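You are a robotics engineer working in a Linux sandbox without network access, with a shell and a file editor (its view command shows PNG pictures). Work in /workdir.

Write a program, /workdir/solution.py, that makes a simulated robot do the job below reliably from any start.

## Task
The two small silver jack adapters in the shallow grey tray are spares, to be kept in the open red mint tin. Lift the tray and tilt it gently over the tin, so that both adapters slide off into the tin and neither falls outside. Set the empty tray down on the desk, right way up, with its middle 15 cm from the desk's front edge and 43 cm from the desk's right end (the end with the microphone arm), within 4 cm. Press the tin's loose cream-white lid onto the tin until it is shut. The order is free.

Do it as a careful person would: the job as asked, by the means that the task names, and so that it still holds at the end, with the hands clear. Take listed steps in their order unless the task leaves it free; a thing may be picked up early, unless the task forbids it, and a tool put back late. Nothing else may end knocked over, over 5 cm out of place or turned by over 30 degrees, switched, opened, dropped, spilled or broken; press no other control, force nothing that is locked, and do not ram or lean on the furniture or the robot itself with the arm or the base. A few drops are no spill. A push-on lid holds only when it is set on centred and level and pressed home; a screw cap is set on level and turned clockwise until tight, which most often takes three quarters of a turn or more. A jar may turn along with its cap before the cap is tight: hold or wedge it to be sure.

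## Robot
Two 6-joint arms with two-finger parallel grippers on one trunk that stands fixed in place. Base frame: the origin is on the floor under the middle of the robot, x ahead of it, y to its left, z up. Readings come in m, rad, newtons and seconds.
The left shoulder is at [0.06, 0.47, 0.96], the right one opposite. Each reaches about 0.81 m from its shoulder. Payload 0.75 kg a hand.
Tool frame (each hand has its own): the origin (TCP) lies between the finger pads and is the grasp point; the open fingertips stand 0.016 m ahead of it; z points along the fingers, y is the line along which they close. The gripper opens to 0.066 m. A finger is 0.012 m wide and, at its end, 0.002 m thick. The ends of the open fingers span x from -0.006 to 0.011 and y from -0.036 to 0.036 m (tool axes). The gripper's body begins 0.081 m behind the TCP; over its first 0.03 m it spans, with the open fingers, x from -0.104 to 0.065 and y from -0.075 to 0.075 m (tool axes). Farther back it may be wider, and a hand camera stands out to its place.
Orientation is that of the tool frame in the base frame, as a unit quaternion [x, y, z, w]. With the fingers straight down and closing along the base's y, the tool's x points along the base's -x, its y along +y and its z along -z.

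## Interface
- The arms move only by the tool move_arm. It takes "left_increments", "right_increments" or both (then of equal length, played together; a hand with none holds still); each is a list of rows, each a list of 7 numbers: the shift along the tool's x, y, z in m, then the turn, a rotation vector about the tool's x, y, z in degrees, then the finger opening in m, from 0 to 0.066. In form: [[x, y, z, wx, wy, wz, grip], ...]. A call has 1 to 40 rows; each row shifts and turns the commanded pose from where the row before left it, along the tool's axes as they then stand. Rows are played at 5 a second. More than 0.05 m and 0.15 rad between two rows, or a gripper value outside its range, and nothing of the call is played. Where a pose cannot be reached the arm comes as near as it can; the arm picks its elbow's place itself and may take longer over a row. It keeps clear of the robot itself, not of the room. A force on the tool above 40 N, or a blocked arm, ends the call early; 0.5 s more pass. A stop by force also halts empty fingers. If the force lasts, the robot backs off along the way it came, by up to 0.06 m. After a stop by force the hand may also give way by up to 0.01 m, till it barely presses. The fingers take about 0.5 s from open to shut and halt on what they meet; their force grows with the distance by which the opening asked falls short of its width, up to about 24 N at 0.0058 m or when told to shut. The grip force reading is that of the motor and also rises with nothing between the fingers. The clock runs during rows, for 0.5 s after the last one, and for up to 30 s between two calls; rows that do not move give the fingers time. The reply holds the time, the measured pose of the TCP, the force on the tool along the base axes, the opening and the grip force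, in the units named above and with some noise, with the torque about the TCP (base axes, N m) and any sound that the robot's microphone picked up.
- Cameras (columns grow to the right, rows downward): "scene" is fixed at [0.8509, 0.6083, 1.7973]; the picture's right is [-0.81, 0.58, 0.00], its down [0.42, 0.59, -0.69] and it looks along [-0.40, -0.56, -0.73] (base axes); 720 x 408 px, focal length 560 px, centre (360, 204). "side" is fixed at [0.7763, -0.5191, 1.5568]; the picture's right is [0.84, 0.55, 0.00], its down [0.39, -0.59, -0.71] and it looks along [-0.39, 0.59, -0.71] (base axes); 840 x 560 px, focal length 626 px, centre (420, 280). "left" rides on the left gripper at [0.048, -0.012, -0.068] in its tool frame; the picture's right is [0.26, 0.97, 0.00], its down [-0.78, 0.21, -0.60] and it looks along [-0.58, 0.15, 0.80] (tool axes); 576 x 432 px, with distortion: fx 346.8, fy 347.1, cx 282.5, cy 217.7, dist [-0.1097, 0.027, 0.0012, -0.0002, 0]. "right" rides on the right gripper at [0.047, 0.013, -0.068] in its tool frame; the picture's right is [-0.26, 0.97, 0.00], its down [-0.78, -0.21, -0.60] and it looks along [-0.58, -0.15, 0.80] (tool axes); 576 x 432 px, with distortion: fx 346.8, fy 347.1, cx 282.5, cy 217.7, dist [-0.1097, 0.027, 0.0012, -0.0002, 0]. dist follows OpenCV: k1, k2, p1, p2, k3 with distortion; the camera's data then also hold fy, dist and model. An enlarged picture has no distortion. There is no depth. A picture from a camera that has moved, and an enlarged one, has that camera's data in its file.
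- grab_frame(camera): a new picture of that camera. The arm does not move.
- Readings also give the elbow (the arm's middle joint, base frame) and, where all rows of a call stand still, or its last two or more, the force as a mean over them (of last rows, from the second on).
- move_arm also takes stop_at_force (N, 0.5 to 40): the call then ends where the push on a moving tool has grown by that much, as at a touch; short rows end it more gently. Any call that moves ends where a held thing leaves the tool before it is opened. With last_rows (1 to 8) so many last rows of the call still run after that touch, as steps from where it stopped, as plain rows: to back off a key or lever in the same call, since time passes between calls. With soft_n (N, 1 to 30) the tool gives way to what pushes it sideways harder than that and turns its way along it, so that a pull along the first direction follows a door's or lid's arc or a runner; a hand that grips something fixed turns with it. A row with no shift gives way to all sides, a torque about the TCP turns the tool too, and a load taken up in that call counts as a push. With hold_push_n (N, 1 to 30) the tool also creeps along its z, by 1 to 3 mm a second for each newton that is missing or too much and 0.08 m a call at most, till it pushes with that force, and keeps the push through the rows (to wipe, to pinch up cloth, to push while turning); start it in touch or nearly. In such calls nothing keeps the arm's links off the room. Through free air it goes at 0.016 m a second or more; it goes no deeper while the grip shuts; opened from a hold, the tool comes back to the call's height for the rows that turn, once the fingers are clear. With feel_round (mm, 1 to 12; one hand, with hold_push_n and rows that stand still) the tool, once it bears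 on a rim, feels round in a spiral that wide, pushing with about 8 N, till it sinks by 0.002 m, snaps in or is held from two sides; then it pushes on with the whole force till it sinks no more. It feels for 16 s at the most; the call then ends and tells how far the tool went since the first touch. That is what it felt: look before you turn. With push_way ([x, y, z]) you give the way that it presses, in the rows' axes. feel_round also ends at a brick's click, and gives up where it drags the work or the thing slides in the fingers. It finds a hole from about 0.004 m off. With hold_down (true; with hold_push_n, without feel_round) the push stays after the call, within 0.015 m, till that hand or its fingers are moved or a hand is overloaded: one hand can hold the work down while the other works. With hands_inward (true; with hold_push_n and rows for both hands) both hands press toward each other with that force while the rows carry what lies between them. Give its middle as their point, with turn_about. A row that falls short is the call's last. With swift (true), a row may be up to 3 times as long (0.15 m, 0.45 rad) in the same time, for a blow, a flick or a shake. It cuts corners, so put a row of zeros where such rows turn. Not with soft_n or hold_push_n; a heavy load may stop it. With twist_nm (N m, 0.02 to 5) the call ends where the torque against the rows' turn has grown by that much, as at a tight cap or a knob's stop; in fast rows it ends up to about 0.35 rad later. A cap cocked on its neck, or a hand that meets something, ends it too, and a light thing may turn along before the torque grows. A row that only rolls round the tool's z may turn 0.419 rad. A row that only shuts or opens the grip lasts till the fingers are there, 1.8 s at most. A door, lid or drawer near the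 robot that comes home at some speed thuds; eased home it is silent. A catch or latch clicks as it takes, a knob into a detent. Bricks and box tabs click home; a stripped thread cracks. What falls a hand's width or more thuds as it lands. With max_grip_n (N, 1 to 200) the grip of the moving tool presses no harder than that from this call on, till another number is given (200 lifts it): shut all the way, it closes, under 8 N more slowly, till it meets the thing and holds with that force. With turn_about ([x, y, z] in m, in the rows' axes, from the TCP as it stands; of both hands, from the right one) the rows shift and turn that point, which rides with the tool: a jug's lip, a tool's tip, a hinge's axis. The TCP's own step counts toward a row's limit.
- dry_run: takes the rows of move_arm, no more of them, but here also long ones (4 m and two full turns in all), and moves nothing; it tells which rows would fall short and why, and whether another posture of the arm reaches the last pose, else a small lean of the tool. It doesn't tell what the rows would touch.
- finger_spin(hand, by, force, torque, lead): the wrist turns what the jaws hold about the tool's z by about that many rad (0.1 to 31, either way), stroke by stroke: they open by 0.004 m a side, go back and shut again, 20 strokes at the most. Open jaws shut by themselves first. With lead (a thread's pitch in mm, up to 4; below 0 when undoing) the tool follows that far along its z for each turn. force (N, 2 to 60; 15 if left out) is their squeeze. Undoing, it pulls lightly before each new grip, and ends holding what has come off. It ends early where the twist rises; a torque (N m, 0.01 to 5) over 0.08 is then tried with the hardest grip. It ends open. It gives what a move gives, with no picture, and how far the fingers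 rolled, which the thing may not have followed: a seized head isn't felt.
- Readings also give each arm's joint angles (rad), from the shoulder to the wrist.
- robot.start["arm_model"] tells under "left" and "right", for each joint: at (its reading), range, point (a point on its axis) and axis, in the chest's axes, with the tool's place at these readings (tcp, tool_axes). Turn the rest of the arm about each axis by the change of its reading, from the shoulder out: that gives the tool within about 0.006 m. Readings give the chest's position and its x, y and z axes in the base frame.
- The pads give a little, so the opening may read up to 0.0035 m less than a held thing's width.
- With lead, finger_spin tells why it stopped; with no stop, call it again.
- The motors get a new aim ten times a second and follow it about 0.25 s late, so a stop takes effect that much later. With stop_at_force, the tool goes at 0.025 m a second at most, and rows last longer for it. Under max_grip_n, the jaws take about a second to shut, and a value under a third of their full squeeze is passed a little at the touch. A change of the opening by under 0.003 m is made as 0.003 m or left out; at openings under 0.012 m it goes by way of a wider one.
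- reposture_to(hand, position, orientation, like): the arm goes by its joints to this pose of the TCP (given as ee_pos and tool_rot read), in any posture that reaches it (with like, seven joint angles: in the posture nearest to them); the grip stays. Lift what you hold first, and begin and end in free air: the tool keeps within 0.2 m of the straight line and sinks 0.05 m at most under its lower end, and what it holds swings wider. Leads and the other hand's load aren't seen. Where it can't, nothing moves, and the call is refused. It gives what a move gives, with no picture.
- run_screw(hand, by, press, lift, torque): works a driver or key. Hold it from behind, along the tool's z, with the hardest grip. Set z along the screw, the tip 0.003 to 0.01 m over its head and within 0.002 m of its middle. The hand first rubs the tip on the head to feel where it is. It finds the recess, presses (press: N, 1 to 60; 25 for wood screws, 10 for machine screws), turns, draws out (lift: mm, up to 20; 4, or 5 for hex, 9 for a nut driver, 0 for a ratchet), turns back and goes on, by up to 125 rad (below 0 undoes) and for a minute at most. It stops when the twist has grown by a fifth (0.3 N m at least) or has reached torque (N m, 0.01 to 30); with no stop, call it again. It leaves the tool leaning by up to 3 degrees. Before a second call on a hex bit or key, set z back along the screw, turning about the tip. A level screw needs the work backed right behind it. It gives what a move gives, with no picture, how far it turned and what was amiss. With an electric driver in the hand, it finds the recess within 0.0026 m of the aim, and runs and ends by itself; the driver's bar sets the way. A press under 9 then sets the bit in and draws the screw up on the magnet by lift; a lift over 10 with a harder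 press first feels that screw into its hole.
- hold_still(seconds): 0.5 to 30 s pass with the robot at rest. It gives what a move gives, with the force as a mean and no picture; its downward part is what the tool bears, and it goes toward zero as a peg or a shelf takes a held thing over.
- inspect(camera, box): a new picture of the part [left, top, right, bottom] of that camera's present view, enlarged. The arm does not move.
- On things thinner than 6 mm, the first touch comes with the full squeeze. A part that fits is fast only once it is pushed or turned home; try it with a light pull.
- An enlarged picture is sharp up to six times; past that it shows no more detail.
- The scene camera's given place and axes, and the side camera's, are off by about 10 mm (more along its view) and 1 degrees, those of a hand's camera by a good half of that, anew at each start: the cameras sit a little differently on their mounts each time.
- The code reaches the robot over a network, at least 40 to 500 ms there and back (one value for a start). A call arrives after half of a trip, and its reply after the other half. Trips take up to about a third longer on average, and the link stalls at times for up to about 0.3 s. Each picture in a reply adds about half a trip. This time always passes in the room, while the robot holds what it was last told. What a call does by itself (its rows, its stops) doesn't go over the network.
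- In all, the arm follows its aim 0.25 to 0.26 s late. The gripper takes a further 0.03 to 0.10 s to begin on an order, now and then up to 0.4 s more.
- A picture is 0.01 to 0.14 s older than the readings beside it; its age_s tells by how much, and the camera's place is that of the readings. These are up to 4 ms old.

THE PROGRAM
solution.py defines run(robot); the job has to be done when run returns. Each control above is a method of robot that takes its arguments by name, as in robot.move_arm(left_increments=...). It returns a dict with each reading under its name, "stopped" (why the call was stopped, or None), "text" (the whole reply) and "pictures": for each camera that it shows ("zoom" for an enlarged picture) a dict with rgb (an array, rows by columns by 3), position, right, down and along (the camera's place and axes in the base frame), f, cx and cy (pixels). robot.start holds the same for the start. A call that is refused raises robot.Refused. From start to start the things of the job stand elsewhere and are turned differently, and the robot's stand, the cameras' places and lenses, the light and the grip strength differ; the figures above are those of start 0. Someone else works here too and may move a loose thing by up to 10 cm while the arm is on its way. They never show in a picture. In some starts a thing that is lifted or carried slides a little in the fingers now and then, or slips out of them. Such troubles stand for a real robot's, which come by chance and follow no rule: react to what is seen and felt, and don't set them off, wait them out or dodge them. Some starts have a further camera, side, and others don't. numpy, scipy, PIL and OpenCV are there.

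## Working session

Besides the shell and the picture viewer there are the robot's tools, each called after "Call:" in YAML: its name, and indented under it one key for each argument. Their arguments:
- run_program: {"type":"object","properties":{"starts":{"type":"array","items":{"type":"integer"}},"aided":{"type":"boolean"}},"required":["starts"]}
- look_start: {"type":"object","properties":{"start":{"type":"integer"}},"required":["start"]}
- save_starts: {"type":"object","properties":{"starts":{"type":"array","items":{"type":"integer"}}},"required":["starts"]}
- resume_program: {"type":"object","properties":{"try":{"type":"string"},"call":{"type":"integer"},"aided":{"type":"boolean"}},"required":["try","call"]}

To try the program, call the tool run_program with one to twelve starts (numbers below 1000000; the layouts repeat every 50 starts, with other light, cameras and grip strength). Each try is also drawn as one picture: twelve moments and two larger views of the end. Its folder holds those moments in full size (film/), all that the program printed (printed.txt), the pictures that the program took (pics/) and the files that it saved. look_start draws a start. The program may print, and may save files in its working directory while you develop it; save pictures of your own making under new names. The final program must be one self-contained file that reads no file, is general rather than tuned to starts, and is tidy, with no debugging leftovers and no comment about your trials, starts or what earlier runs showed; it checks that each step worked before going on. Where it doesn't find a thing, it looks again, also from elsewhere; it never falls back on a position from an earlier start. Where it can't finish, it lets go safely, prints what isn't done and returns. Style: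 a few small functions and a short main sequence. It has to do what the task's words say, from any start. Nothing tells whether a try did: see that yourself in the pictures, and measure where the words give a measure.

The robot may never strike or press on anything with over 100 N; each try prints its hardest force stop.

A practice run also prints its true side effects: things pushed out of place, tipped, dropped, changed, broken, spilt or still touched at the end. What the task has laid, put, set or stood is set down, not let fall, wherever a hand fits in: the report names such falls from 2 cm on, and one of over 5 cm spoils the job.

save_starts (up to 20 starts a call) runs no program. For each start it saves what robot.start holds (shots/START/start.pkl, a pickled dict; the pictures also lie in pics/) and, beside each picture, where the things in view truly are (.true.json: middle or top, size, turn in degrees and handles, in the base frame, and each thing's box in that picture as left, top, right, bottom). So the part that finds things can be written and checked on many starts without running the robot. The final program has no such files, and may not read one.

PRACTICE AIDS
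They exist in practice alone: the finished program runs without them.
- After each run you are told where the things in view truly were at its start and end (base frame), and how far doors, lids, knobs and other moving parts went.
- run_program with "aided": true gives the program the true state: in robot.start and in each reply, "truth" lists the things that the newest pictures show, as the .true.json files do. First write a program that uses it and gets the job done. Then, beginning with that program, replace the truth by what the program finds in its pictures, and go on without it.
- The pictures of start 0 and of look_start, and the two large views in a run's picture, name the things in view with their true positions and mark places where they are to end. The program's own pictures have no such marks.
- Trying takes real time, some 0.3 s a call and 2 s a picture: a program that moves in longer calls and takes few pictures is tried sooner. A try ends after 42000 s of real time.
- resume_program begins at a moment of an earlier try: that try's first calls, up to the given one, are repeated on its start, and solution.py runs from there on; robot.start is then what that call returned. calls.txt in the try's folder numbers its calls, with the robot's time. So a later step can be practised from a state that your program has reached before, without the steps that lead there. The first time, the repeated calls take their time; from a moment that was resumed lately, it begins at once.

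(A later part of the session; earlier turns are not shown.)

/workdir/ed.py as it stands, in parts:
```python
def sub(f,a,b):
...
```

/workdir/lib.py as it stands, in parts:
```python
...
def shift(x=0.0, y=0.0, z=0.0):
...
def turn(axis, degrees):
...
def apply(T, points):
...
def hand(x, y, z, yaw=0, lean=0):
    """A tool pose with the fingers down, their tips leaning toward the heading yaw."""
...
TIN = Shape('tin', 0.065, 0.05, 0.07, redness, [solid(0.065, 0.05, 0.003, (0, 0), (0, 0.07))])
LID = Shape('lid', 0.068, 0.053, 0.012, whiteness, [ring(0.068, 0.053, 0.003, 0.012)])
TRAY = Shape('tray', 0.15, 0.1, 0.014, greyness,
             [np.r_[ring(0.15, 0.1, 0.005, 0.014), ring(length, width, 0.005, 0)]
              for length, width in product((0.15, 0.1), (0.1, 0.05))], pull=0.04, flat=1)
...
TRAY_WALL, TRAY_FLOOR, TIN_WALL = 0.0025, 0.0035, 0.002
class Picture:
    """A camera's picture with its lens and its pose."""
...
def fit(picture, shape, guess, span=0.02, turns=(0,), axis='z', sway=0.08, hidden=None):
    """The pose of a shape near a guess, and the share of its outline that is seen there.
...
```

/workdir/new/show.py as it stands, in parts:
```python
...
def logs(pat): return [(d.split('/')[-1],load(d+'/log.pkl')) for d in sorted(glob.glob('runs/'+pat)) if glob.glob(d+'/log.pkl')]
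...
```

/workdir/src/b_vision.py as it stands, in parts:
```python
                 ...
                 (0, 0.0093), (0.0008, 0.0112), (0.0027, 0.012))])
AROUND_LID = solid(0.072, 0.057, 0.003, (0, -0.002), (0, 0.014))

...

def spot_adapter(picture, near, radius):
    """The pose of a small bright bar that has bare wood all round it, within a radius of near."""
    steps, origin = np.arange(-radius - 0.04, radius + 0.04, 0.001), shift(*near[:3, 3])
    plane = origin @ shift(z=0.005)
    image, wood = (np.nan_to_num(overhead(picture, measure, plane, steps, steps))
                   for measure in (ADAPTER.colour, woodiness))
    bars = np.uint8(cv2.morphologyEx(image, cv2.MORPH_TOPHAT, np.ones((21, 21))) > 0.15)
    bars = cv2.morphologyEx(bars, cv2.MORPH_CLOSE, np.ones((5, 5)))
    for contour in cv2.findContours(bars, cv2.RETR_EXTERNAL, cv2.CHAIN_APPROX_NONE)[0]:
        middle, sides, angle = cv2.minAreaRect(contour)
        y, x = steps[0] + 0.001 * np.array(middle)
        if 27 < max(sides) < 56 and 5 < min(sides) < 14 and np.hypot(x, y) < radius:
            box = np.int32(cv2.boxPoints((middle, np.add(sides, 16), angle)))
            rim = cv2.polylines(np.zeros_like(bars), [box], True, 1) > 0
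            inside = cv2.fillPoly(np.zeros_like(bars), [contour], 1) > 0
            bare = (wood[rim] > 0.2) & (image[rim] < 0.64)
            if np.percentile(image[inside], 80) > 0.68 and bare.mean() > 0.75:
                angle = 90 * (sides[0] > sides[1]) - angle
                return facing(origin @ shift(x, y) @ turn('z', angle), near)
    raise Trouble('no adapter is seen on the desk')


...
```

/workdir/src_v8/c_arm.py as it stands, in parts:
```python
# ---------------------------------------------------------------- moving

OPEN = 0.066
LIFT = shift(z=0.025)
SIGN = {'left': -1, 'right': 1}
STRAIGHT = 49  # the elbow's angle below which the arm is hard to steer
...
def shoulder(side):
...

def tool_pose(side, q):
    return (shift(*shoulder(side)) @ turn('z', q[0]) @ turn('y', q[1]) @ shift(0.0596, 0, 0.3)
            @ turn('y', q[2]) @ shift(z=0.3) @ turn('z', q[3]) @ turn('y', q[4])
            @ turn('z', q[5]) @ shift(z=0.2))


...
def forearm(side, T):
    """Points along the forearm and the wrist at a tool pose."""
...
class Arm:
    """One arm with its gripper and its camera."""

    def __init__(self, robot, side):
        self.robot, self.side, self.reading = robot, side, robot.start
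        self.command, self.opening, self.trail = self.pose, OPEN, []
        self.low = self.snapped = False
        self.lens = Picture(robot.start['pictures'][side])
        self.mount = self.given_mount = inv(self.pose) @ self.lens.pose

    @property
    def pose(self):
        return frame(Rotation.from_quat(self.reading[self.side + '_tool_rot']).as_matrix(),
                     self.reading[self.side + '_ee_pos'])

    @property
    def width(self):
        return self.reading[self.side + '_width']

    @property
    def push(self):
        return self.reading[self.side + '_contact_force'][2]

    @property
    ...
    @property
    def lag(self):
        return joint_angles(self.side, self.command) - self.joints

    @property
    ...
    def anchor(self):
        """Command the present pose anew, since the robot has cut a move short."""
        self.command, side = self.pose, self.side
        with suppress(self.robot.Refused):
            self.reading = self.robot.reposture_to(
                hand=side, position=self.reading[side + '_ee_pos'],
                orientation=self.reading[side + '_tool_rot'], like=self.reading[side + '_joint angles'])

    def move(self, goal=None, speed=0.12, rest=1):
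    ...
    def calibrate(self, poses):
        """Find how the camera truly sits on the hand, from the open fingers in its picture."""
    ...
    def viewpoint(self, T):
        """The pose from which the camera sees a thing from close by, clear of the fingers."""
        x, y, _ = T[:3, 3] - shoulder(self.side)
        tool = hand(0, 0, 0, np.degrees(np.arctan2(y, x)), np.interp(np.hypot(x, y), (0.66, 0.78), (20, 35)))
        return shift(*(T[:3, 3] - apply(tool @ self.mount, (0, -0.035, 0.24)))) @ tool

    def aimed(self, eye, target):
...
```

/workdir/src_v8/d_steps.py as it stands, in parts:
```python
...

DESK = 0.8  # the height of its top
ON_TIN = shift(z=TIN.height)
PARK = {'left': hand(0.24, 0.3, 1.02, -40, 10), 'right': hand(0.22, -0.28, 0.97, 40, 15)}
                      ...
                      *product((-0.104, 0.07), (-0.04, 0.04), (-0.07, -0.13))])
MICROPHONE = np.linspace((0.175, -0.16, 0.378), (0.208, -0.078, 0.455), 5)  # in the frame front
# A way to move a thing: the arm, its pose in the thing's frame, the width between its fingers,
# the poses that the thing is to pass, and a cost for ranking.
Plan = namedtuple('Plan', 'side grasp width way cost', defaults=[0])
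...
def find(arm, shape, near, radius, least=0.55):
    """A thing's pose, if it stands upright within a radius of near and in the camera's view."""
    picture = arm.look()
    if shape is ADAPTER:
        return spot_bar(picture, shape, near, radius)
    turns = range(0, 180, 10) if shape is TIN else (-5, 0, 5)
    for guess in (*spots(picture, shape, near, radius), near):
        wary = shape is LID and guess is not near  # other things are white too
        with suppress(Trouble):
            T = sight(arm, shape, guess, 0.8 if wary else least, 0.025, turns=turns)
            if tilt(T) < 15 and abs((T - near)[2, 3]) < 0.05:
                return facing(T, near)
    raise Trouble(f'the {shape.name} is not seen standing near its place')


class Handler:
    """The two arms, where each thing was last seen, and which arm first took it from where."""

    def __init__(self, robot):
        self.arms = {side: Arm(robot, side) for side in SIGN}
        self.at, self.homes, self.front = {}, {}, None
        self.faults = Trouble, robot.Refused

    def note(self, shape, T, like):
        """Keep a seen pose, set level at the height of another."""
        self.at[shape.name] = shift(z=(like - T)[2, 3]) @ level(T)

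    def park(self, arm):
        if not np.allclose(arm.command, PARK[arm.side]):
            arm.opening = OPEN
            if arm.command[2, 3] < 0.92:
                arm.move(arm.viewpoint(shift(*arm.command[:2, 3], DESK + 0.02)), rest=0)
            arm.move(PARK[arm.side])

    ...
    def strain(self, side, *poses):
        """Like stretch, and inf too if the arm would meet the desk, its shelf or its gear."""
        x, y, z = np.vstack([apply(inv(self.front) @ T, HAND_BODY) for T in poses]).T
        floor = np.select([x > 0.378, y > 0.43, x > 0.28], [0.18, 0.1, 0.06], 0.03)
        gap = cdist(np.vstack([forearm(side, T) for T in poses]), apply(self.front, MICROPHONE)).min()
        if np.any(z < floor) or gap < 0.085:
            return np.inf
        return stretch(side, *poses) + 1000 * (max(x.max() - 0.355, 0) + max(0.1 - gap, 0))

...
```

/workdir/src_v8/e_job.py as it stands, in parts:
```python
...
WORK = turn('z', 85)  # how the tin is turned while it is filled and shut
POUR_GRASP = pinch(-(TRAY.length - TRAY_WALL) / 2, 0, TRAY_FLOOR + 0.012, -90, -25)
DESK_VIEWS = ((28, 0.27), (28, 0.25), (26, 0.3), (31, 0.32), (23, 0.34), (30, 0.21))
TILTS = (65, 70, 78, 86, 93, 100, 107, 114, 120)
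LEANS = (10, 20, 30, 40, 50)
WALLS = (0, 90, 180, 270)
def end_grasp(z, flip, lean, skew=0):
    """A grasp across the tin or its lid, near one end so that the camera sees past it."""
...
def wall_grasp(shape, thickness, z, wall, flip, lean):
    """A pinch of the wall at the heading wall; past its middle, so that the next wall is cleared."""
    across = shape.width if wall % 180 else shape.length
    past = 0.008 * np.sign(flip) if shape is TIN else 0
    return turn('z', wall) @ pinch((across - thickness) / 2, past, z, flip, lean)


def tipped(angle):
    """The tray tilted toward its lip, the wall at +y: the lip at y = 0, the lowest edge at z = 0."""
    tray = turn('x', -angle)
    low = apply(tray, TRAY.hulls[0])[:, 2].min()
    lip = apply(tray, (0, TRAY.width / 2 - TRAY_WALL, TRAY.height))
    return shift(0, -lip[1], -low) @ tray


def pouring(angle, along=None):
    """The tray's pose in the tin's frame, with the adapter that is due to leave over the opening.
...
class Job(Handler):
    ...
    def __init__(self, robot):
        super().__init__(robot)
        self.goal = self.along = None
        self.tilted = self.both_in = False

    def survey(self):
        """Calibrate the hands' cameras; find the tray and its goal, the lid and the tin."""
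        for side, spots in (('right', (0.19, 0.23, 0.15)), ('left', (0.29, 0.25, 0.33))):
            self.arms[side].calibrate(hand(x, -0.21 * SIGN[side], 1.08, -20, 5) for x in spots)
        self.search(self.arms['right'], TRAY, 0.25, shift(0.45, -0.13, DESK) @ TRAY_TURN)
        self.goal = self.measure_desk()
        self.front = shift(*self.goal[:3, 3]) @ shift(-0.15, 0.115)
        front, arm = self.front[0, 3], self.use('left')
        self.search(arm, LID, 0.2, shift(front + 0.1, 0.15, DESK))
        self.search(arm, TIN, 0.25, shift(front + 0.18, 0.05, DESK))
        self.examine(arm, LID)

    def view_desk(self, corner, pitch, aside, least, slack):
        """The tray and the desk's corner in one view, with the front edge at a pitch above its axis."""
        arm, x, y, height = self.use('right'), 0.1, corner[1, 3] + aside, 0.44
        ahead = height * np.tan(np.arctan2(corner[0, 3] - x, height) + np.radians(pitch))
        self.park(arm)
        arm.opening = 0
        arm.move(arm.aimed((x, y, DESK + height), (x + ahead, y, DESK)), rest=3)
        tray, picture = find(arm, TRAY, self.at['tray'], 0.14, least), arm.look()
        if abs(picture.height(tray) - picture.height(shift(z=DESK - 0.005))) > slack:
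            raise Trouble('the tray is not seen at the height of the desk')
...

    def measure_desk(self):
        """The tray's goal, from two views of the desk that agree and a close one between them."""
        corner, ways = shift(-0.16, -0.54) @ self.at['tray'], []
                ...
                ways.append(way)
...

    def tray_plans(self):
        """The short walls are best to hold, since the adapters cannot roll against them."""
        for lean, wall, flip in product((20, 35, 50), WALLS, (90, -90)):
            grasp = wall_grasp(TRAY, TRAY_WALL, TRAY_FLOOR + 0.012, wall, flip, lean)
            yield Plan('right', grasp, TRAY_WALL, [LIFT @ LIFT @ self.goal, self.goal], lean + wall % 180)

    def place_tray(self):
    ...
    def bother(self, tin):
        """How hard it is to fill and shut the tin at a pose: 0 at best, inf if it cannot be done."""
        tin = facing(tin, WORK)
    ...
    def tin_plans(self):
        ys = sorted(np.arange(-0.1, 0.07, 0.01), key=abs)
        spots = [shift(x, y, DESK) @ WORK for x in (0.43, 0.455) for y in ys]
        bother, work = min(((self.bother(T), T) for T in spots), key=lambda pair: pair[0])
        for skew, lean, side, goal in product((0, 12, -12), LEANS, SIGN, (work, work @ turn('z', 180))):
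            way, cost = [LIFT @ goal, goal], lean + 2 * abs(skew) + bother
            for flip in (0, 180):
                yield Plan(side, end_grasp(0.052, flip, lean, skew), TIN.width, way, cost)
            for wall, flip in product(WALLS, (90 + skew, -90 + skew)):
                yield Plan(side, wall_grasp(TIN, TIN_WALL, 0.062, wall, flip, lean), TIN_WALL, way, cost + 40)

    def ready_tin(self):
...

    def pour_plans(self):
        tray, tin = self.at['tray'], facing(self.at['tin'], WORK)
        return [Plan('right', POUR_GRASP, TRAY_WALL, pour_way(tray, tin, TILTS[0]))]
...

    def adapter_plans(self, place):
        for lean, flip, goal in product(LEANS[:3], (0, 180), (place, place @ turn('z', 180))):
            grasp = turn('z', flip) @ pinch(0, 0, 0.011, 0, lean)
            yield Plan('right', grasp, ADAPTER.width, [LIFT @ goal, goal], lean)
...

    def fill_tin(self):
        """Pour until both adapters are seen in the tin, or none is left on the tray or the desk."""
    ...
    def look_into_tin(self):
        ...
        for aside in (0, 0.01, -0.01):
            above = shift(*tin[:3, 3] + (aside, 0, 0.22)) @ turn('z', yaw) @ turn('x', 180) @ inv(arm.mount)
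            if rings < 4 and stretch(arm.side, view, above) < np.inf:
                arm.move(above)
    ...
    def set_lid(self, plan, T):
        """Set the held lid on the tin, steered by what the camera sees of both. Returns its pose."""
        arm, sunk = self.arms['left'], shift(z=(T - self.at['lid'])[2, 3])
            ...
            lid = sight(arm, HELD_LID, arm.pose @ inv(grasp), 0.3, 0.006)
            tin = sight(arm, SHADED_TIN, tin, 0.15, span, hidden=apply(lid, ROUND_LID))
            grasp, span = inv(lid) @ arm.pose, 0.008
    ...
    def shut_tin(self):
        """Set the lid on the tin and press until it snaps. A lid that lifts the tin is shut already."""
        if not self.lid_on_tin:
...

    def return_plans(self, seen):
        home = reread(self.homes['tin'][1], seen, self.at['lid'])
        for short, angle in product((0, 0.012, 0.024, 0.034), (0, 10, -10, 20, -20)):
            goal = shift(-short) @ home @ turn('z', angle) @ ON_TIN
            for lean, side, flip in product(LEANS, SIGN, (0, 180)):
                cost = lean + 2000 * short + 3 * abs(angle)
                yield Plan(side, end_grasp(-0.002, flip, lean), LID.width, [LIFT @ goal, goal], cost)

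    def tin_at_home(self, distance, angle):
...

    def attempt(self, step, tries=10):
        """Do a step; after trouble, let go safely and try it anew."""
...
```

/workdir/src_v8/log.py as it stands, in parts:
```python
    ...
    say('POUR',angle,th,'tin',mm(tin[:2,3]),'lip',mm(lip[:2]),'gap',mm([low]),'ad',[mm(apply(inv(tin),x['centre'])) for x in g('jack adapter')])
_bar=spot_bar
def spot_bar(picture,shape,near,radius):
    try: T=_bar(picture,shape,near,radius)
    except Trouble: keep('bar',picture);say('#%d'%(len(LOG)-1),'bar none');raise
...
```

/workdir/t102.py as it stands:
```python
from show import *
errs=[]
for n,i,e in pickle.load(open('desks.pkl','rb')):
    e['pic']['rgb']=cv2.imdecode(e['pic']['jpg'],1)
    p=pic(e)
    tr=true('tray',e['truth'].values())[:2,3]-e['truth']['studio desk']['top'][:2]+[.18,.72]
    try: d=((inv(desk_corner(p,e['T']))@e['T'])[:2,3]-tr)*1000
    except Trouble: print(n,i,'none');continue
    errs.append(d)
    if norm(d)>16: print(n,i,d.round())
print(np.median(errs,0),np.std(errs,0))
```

```bash
cd /workdir; cat > e1.py <<'E'
from ed import sub
# ---- arm
sub('c_arm.py','''# ---------------------------------------------------------------- moving

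OPEN = 0.066
LIFT = shift(z=0.025)
''','''# ---------------------------------------------------------------- moving an arm

OPEN = 0.066
LIFT = shift(z=0.025)  # things are carried low, so that a slip does no harm
''')
sub('c_arm.py','''def tool_pose(side, q):
    return''','''def tool_pose(side, q):
    """The tool pose of six joint angles."""
    return''')
sub('c_arm.py','''        self.command, self.opening, self.trail = self.pose, OPEN, []
        self.low = self.snapped = False
        self.lens = Picture(robot.start['pictures'][side])
''','''        self.command, self.opening = self.pose, OPEN
        self.trail = []  # the poses through which the held thing has been carried
        self.low = False  # whether the fingers are down among the things
        self.snapped = False  # whether a snap has been heard
        self.lens = Picture(robot.start['pictures'][side])
''')
sub('c_arm.py','''    def push(self):
        return''','''    def push(self):
        """The upward force on the tool."""
        return''')
sub('c_arm.py','''    def lag(self):
        return''','''    def lag(self):
        """How far each joint trails its command; the shoulder's lag grows as the tool rests."""
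        return''')
sub('c_arm.py','''                orientation=self.reading[side + '_tool_rot'], like=self.reading[side + '_joint angles'])''',
'''                orientation=self.reading[side + '_tool_rot'],
                like=self.reading[side + '_joint angles'])''')
sub('c_arm.py','''        x, y, _ = T[:3, 3] - shoulder(self.side)
        tool = hand(0, 0, 0, np.degrees(np.arctan2(y, x)), np.interp(np.hypot(x, y), (0.66, 0.78), (20, 35)))
''','''        x, y, _ = T[:3, 3] - shoulder(self.side)
        lean = np.interp(np.hypot(x, y), (0.66, 0.78), (20, 35))
        tool = hand(0, 0, 0, np.degrees(np.arctan2(y, x)), lean)
''')
# ---- handling
sub('d_steps.py','''DESK = 0.8  # the height of its top
''','''DESK = 0.8  # the height of its top, roughly; each grasp and each setting down feels for it
''')
sub('d_steps.py','''MICROPHONE = np.linspace((0.175, -0.16, 0.378), (0.208, -0.078, 0.455), 5)  # in the frame front
''','''# The microphone hangs here, as seen from the front edge of the desk (Handler.front).
MICROPHONE = np.linspace((0.175, -0.16, 0.378), (0.208, -0.078, 0.455), 5)
''')
sub('d_steps.py','spot_bar(picture, shape, near, radius)','spot_adapter(picture, near, radius)')
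sub('d_steps.py','''    """The two arms, where each thing was last seen, and which arm first took it from where."""

    def __init__(self, robot):
        self.arms = {side: Arm(robot, side) for side in SIGN}
        self.at, self.homes, self.front = {}, {}, None
        self.faults = Trouble, robot.Refused
''','''    """Finds, grasps and carries things with the two arms."""

    def __init__(self, robot):
        self.arms = {side: Arm(robot, side) for side in SIGN}
        self.at = {}  # where each thing was last seen
        self.homes = {}  # which arm first took each thing, and from where
        self.front = None  # a frame on the desk's front edge
''')
sub('d_steps.py','''    def park(self, arm):
''','''    def park(self, arm):
        """Take an empty hand up and back, beside the desk's things."""
''')
sub('d_steps.py','''        gap = cdist(np.vstack([forearm(side, T) for T in poses]), apply(self.front, MICROPHONE)).min()
''','''        limb = np.vstack([forearm(side, T) for T in poses])
        gap = cdist(limb, apply(self.front, MICROPHONE)).min()
''')
# ---- job
sub('e_job.py','''DESK_VIEWS = ((28, 0.27), (28, 0.25), (26, 0.3), (31, 0.32), (23, 0.34), (30, 0.21))
TILTS = (65, 70, 78, 86, 93, 100, 107, 114, 120)
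''','''# Views of the desk: its front edge's angle above the camera's axis, and the way from its end.
DESK_VIEWS = ((28, 0.25), (30, 0.23), (26, 0.25), (32, 0.21),
              (28, 0.21), (24, 0.29), (34, 0.23), (30, 0.3))
TILTS = (65, 70, 78, 86, 93, 100, 107, 114, 120)  # the tray's rim holds the adapters back till late
''')
sub('e_job.py','''    """A pinch of the wall at the heading wall; past its middle, so that the next wall is cleared."""''','''    """A pinch of the wall at the heading wall; on the tin past its middle, to clear the next."""''')
sub('e_job.py','''    """The tray tilted toward its lip, the wall at +y: the lip at y = 0, the lowest edge at z = 0."""''','''    """The tray tilted toward its lip (the wall at +y), with that at y = 0 and its foot at z = 0."""''')
sub('e_job.py','''        self.goal = self.along = None
        self.tilted = self.both_in = False
''','''        self.goal = None  # the tray's
        self.along = None  # where the adapters were last seen in the tray
        self.tilted = False  # whether pouring has begun
        self.both_in = False  # whether both adapters have been seen in the tin

    @property
    def emptied(self):
        return self.tilted and self.along is None

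    @property
    def lid_on_tin(self):
        return self.at['lid'][2, 3] > DESK + 0.03

    # ------------------------------------------------------------ finding the things
''')
sub('e_job.py','''    @property
    def emptied(self):
        return self.tilted and self.along is None

    def fill_tin''','''    def fill_tin''')
sub('e_job.py','''    @property
    def lid_on_tin(self):
        return self.at['lid'][2, 3] > DESK + 0.03

    def lid_plans(self):
''','''    # ------------------------------------------------------------ shutting the tin

    def lid_plans(self):
        """Ways to take the lid, from the desk or from the tin, to above the tin."""
''')
sub('e_job.py','''        for side, spots in (('right', (0.19, 0.23, 0.15)), ('left', (0.29, 0.25, 0.33))):
            self.arms[side].calibrate(hand(x, -0.21 * SIGN[side], 1.08, -20, 5) for x in spots)''','''        for side, xs in (('right', (0.19, 0.23, 0.15)), ('left', (0.29, 0.25, 0.33))):
            self.arms[side].calibrate(hand(x, -0.21 * SIGN[side], 1.08, -20, 5) for x in xs)''')
sub('e_job.py','''        """The tray and the desk's corner in one view, with the front edge at a pitch above its axis."""''','''        """The tray and the desk's corner in one view, aimed by where the corner should be."""''')
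sub('e_job.py','''        """The tray's goal, from two views of the desk that agree and a close one between them."""''','''        """The tray's goal, from two views of the desk that agree and a close one of the tray."""''')
sub('e_job.py','''    def tray_plans(self):
        """The short walls are best to hold, since the adapters cannot roll against them."""
        for lean, wall, flip in product((20, 35, 50), WALLS, (90, -90)):
            grasp = wall_grasp(TRAY, TRAY_WALL, TRAY_FLOOR + 0.012, wall, flip, lean)
            yield Plan('right', grasp, TRAY_WALL, [LIFT @ LIFT @ self.goal, self.goal], lean + wall % 180)
''','''    # ------------------------------------------------------------ placing the tray and the tin

    def tray_plans(self):
        """Ways to take the tray to its goal; best by a short wall, where no adapter rolls."""
        way = [LIFT @ LIFT @ self.goal, self.goal]
        for lean, wall, flip in product((20, 35, 50), WALLS, (90, -90)):
            grasp = wall_grasp(TRAY, TRAY_WALL, TRAY_FLOOR + 0.012, wall, flip, lean)
            yield Plan('right', grasp, TRAY_WALL, way, lean + wall % 180)
''')
sub('e_job.py','''        """How hard it is to fill and shut the tin at a pose: 0 at best, inf if it cannot be done."""''','''        """How hard it is to fill and shut the tin at a pose: 0 at best, inf if impossible."""''')
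sub('e_job.py','''        ys = sorted(np.arange(-0.1, 0.07, 0.01), key=abs)
        spots = [shift(x, y, DESK) @ WORK for x in (0.43, 0.455) for y in ys]
        bother, work = min(((self.bother(T), T) for T in spots), key=lambda pair: pair[0])
        for skew, lean, side, goal in product((0, 12, -12), LEANS, SIGN, (work, work @ turn('z', 180))):
            way, cost = [LIFT @ goal, goal], lean + 2 * abs(skew) + bother
            for flip in (0, 180):
                yield Plan(side, end_grasp(0.052, flip, lean, skew), TIN.width, way, cost)
            for wall, flip in product(WALLS, (90 + skew, -90 + skew)):
                yield Plan(side, wall_grasp(TIN, TIN_WALL, 0.062, wall, flip, lean), TIN_WALL, way, cost + 40)
''','''        """Ways to take the tin, across it or else by a wall, to the place of least bother."""
        ys = sorted(np.arange(-0.1, 0.07, 0.01), key=abs)
        places = [shift(x, y, DESK) @ WORK for x in (0.43, 0.455) for y in ys]
        bother, work = min(((self.bother(T), T) for T in places), key=lambda pair: pair[0])
        goals = work, work @ turn('z', 180)
        for skew, lean, side, goal in product((0, 12, -12), LEANS, SIGN, goals):
            way, cost = [LIFT @ goal, goal], lean + 2 * abs(skew) + bother
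            for flip in (0, 180):
                yield Plan(side, end_grasp(0.052, flip, lean, skew), TIN.width, way, cost)
            for wall, flip in product(WALLS, (90 + skew, -90 + skew)):
                grasp = wall_grasp(TIN, TIN_WALL, 0.062, wall, flip, lean)
                yield Plan(side, grasp, TIN_WALL, way, cost + 40)
''')
sub('e_job.py','''    def pour_plans(self):
''','''    # ------------------------------------------------------------ pouring

    def pour_plans(self):
        """The one way to take the tray for pouring."""
''')
sub('e_job.py','''    def adapter_plans(self, place):
''','''    def adapter_plans(self, place):
        """Ways to take an adapter from the desk to a place."""
''')
sub('e_job.py','''            above = shift(*tin[:3, 3] + (aside, 0, 0.22)) @ turn('z', yaw) @ turn('x', 180) @ inv(arm.mount)
''','''            camera = shift(*tin[:3, 3] + (aside, 0, 0.22)) @ turn('z', yaw) @ turn('x', 180)
            above = camera @ inv(arm.mount)
''')
sub('e_job.py','''        """Set the held lid on the tin, steered by what the camera sees of both. Returns its pose."""''','''        """Set the held lid on the tin, steered by the camera's view of both. Returns its pose."""''')
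sub('e_job.py','ROUND_LID','AROUND_LID')
sub('e_job.py','''        """Set the lid on the tin and press until it snaps. A lid that lifts the tin is shut already."""''','''        """Set the lid on the tin and press until it snaps; one that lifts the tin is shut."""''')
sub('e_job.py','''    def return_plans(self, seen):
''','''    def return_plans(self, seen):
        """Ways to take the shut tin to its first place, or else a little short of it or turned."""
''')
sub('e_job.py','''    def attempt(self, step, tries=10):''','''    # ------------------------------------------------------------ trouble

    def attempt(self, step, tries=10):''')
sub('e_job.py','''        super().__init__(robot)
''','''        super().__init__(robot)
        self.faults = Trouble, robot.Refused, ValueError, cv2.error  # the last two from odd pictures
''')
sub('log.py','''_bar=spot_bar
def spot_bar(picture,shape,near,radius):
    try: T=_bar(picture,shape,near,radius)''','''_bar=spot_adapter
def spot_adapter(picture,near,radius):
    try: T=_bar(picture,near,radius)''')
E
python3 e1.py; ./mk.sh log; awk 'length>100{print FILENAME": "FNR": "$0}' src/[a-e]_*.py; wc -l lib.py; python3 -m pyflakes lib.py 2>&1 | head; cat src/e_job.py | sed -n 1,75p
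```

```text
src/e_job.py: 58:         self.faults = Trouble, robot.Refused, ValueError, cv2.error  # the last two from odd pictures
src/e_job.py: 342:                 yield Plan(side, end_grasp(-0.002, flip, lean), LID.width, [LIFT @ goal, goal], cost)
1275 lib.py
python3.13: No module named pyflakes
# ---------------------------------------------------------------- the job

TRAY_GOAL = shift(0.15, 0.43)  # from the desk's front right corner
TRAY_TURN = turn('z', 65)  # how the tray is turned at its goal
WORK = turn('z', 85)  # how the tin is turned while it is filled and shut
POUR_GRASP = pinch(-(TRAY.length - TRAY_WALL) / 2, 0, TRAY_FLOOR + 0.012, -90, -25)
# Views of the desk: its front edge's angle above the camera's axis, and the way from its end.
DESK_VIEWS = ((28, 0.25), (30, 0.23), (26, 0.25), (32, 0.21),
              (28, 0.21), (24, 0.29), (34, 0.23), (30, 0.3))
TILTS = (65, 70, 78, 86, 93, 100, 107, 114, 120)  # the tray's rim holds the adapters back till late
LEANS = (10, 20, 30, 40, 50)
WALLS = (0, 90, 180, 270)


def end_grasp(z, flip, lean, skew=0):
    """A grasp across the tin or its lid, near one end so that the camera sees past it."""
    return turn('z', flip) @ pinch(-0.02, 0, z, skew, lean)


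def wall_grasp(shape, thickness, z, wall, flip, lean):
    """A pinch of the wall at the heading wall; on the tin past its middle, to clear the next."""
    across = shape.width if wall % 180 else shape.length
    past = 0.008 * np.sign(flip) if shape is TIN else 0
    return turn('z', wall) @ pinch((across - thickness) / 2, past, z, flip, lean)


def tipped(angle):
    """The tray tilted toward its lip (the wall at +y), with that at y = 0 and its foot at z = 0."""
    tray = turn('x', -angle)
    low = apply(tray, TRAY.hulls[0])[:, 2].min()
    lip = apply(tray, (0, TRAY.width / 2 - TRAY_WALL, TRAY.height))
    return shift(0, -lip[1], -low) @ tray


def pouring(angle, along=None):
    """The tray's pose in the tin's frame, with the adapter that is due to leave over the opening.

    The one farther from the lip comes to lie on the other and leaves first.
    """
    first, second = along or (0, 0)
    x = first + (second - first) * np.interp(angle, (100, 114), (0.2, 0.8))
    gap = np.interp(angle, (65, 86), (0.032, 0.015))
    return shift(-x, -0.011, TIN.height + gap) @ tipped(angle)


def pour_way(tray, tin, angle):
    """The tray's way from the desk to above the tin; it is tilted by the angle while still low."""
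    lip = tray @ inv(tipped(0))
    return [*(LIFT @ lip @ tipped(a) for a in (0, angle / 2, angle)),
            shift(z=0.1) @ lip @ tipped(angle), tin @ pouring(angle)]


class Job(Handler):
    """The steps of the job. Each raises Trouble unless it worked, and may then be tried again."""

    def __init__(self, robot):
        super().__init__(robot)
        self.faults = Trouble, robot.Refused, ValueError, cv2.error  # the last two from odd pictures
        self.goal = None  # the tray's
        self.along = None  # where the adapters were last seen in the tray
        self.tilted = False  # whether pouring has begun
        self.both_in = False  # whether both adapters have been seen in the tin

    @property
    def emptied(self):
        return self.tilted and self.along is None

    @property
    def lid_on_tin(self):
        return self.at['lid'][2, 3] > DESK + 0.03

    # ------------------------------------------------------------ finding the things

    def survey(self):
        """Calibrate the hands' cameras; find the tray and its goal, the lid and the tin."""
```

```bash
cd /workdir; cat > e1.py <<'E'
from ed import sub
sub('e_job.py','''        self.faults = Trouble, robot.Refused, ValueError, cv2.error  # the last two from odd pictures
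''','''        self.faults = Trouble, robot.Refused, ValueError, cv2.error  # a picture may be unusable
''')
sub('e_job.py','''            for lean, side, flip in product(LEANS, SIGN, (0, 180)):
                cost = lean + 2000 * short + 3 * abs(angle)
                yield Plan(side, end_grasp(-0.002, flip, lean), LID.width, [LIFT @ goal, goal], cost)
''','''            way, cost = [LIFT @ goal, goal], 2000 * short + 3 * abs(angle)
            for lean, side, flip in product(LEANS, SIGN, (0, 180)):
                yield Plan(side, end_grasp(-0.002, flip, lean), LID.width, way, cost + lean)
''')
E
python3 e1.py; ./mk.sh log; cat src_v8/[a-z]_*.py > /tmp/oldlib.py; cat > lint.py <<'E'
import ast,builtins,symtable,sys,re
src=open('lib.py').read();top=symtable.symtable(src,'lib','exec')
defined={s.get_name() for s in top.get_symbols() if s.is_assigned() or s.is_imported() or s.is_namespace()}
used=set()
def walk(t):
    for s in t.get_symbols():
        if s.is_referenced() and (t is top or s.is_global()): used.add(s.get_name())
    for c in t.get_children(): walk(c)
walk(top)
print('undefined',used-defined-set(dir(builtins)),'unused',defined-used)
for n in ast.walk(ast.parse(src)):
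    if isinstance(n,ast.FunctionDef):
        if len(re.findall(r'\b'+n.name+r'\b',src))<2: print('never used',n.name)
        if n.end_lineno-n.lineno>24: print('long',n.name,n.end_lineno-n.lineno+1)
E
python3 lint.py; cat > t106.py <<'E'
import sys;sys.path.insert(0,'/tmp')
import oldlib as O, lib as N, numpy as np
from show import logs
L=logs('049_start61')[0][1];k=0;worst=0
names={'tin':'TIN','lid':'LID','tray':'TRAY','tilted':'TILTED_TRAY'}
for e in L[::3]:
    if 'guess' not in e: continue
    out=[]
    for M in (O,N):
        p=M.Picture(e['pic']);p.pose=e['pose'];s=getattr(M,names[e['shape']])
        T,q=M.fit(p,s,e['guess'],e['span'],e['turns'],'x' if e['shape']=='tilted' else 'z',e['sway'],e['hidden'])
        sp=M.spots(p,s,e['guess'],0.14) if e['shape']!='tilted' else []
        out.append(np.array([T,*sp]))
    worst=max(worst,np.abs(out[0]-out[1]).max());k+=1
print(k,worst)
E
python3 t106.py; python3 t102.py | tail -1
```

```text
undefined set() unused {'run'}
23 0
[ 2. -0.] [ 3.4584 13.8273]
```

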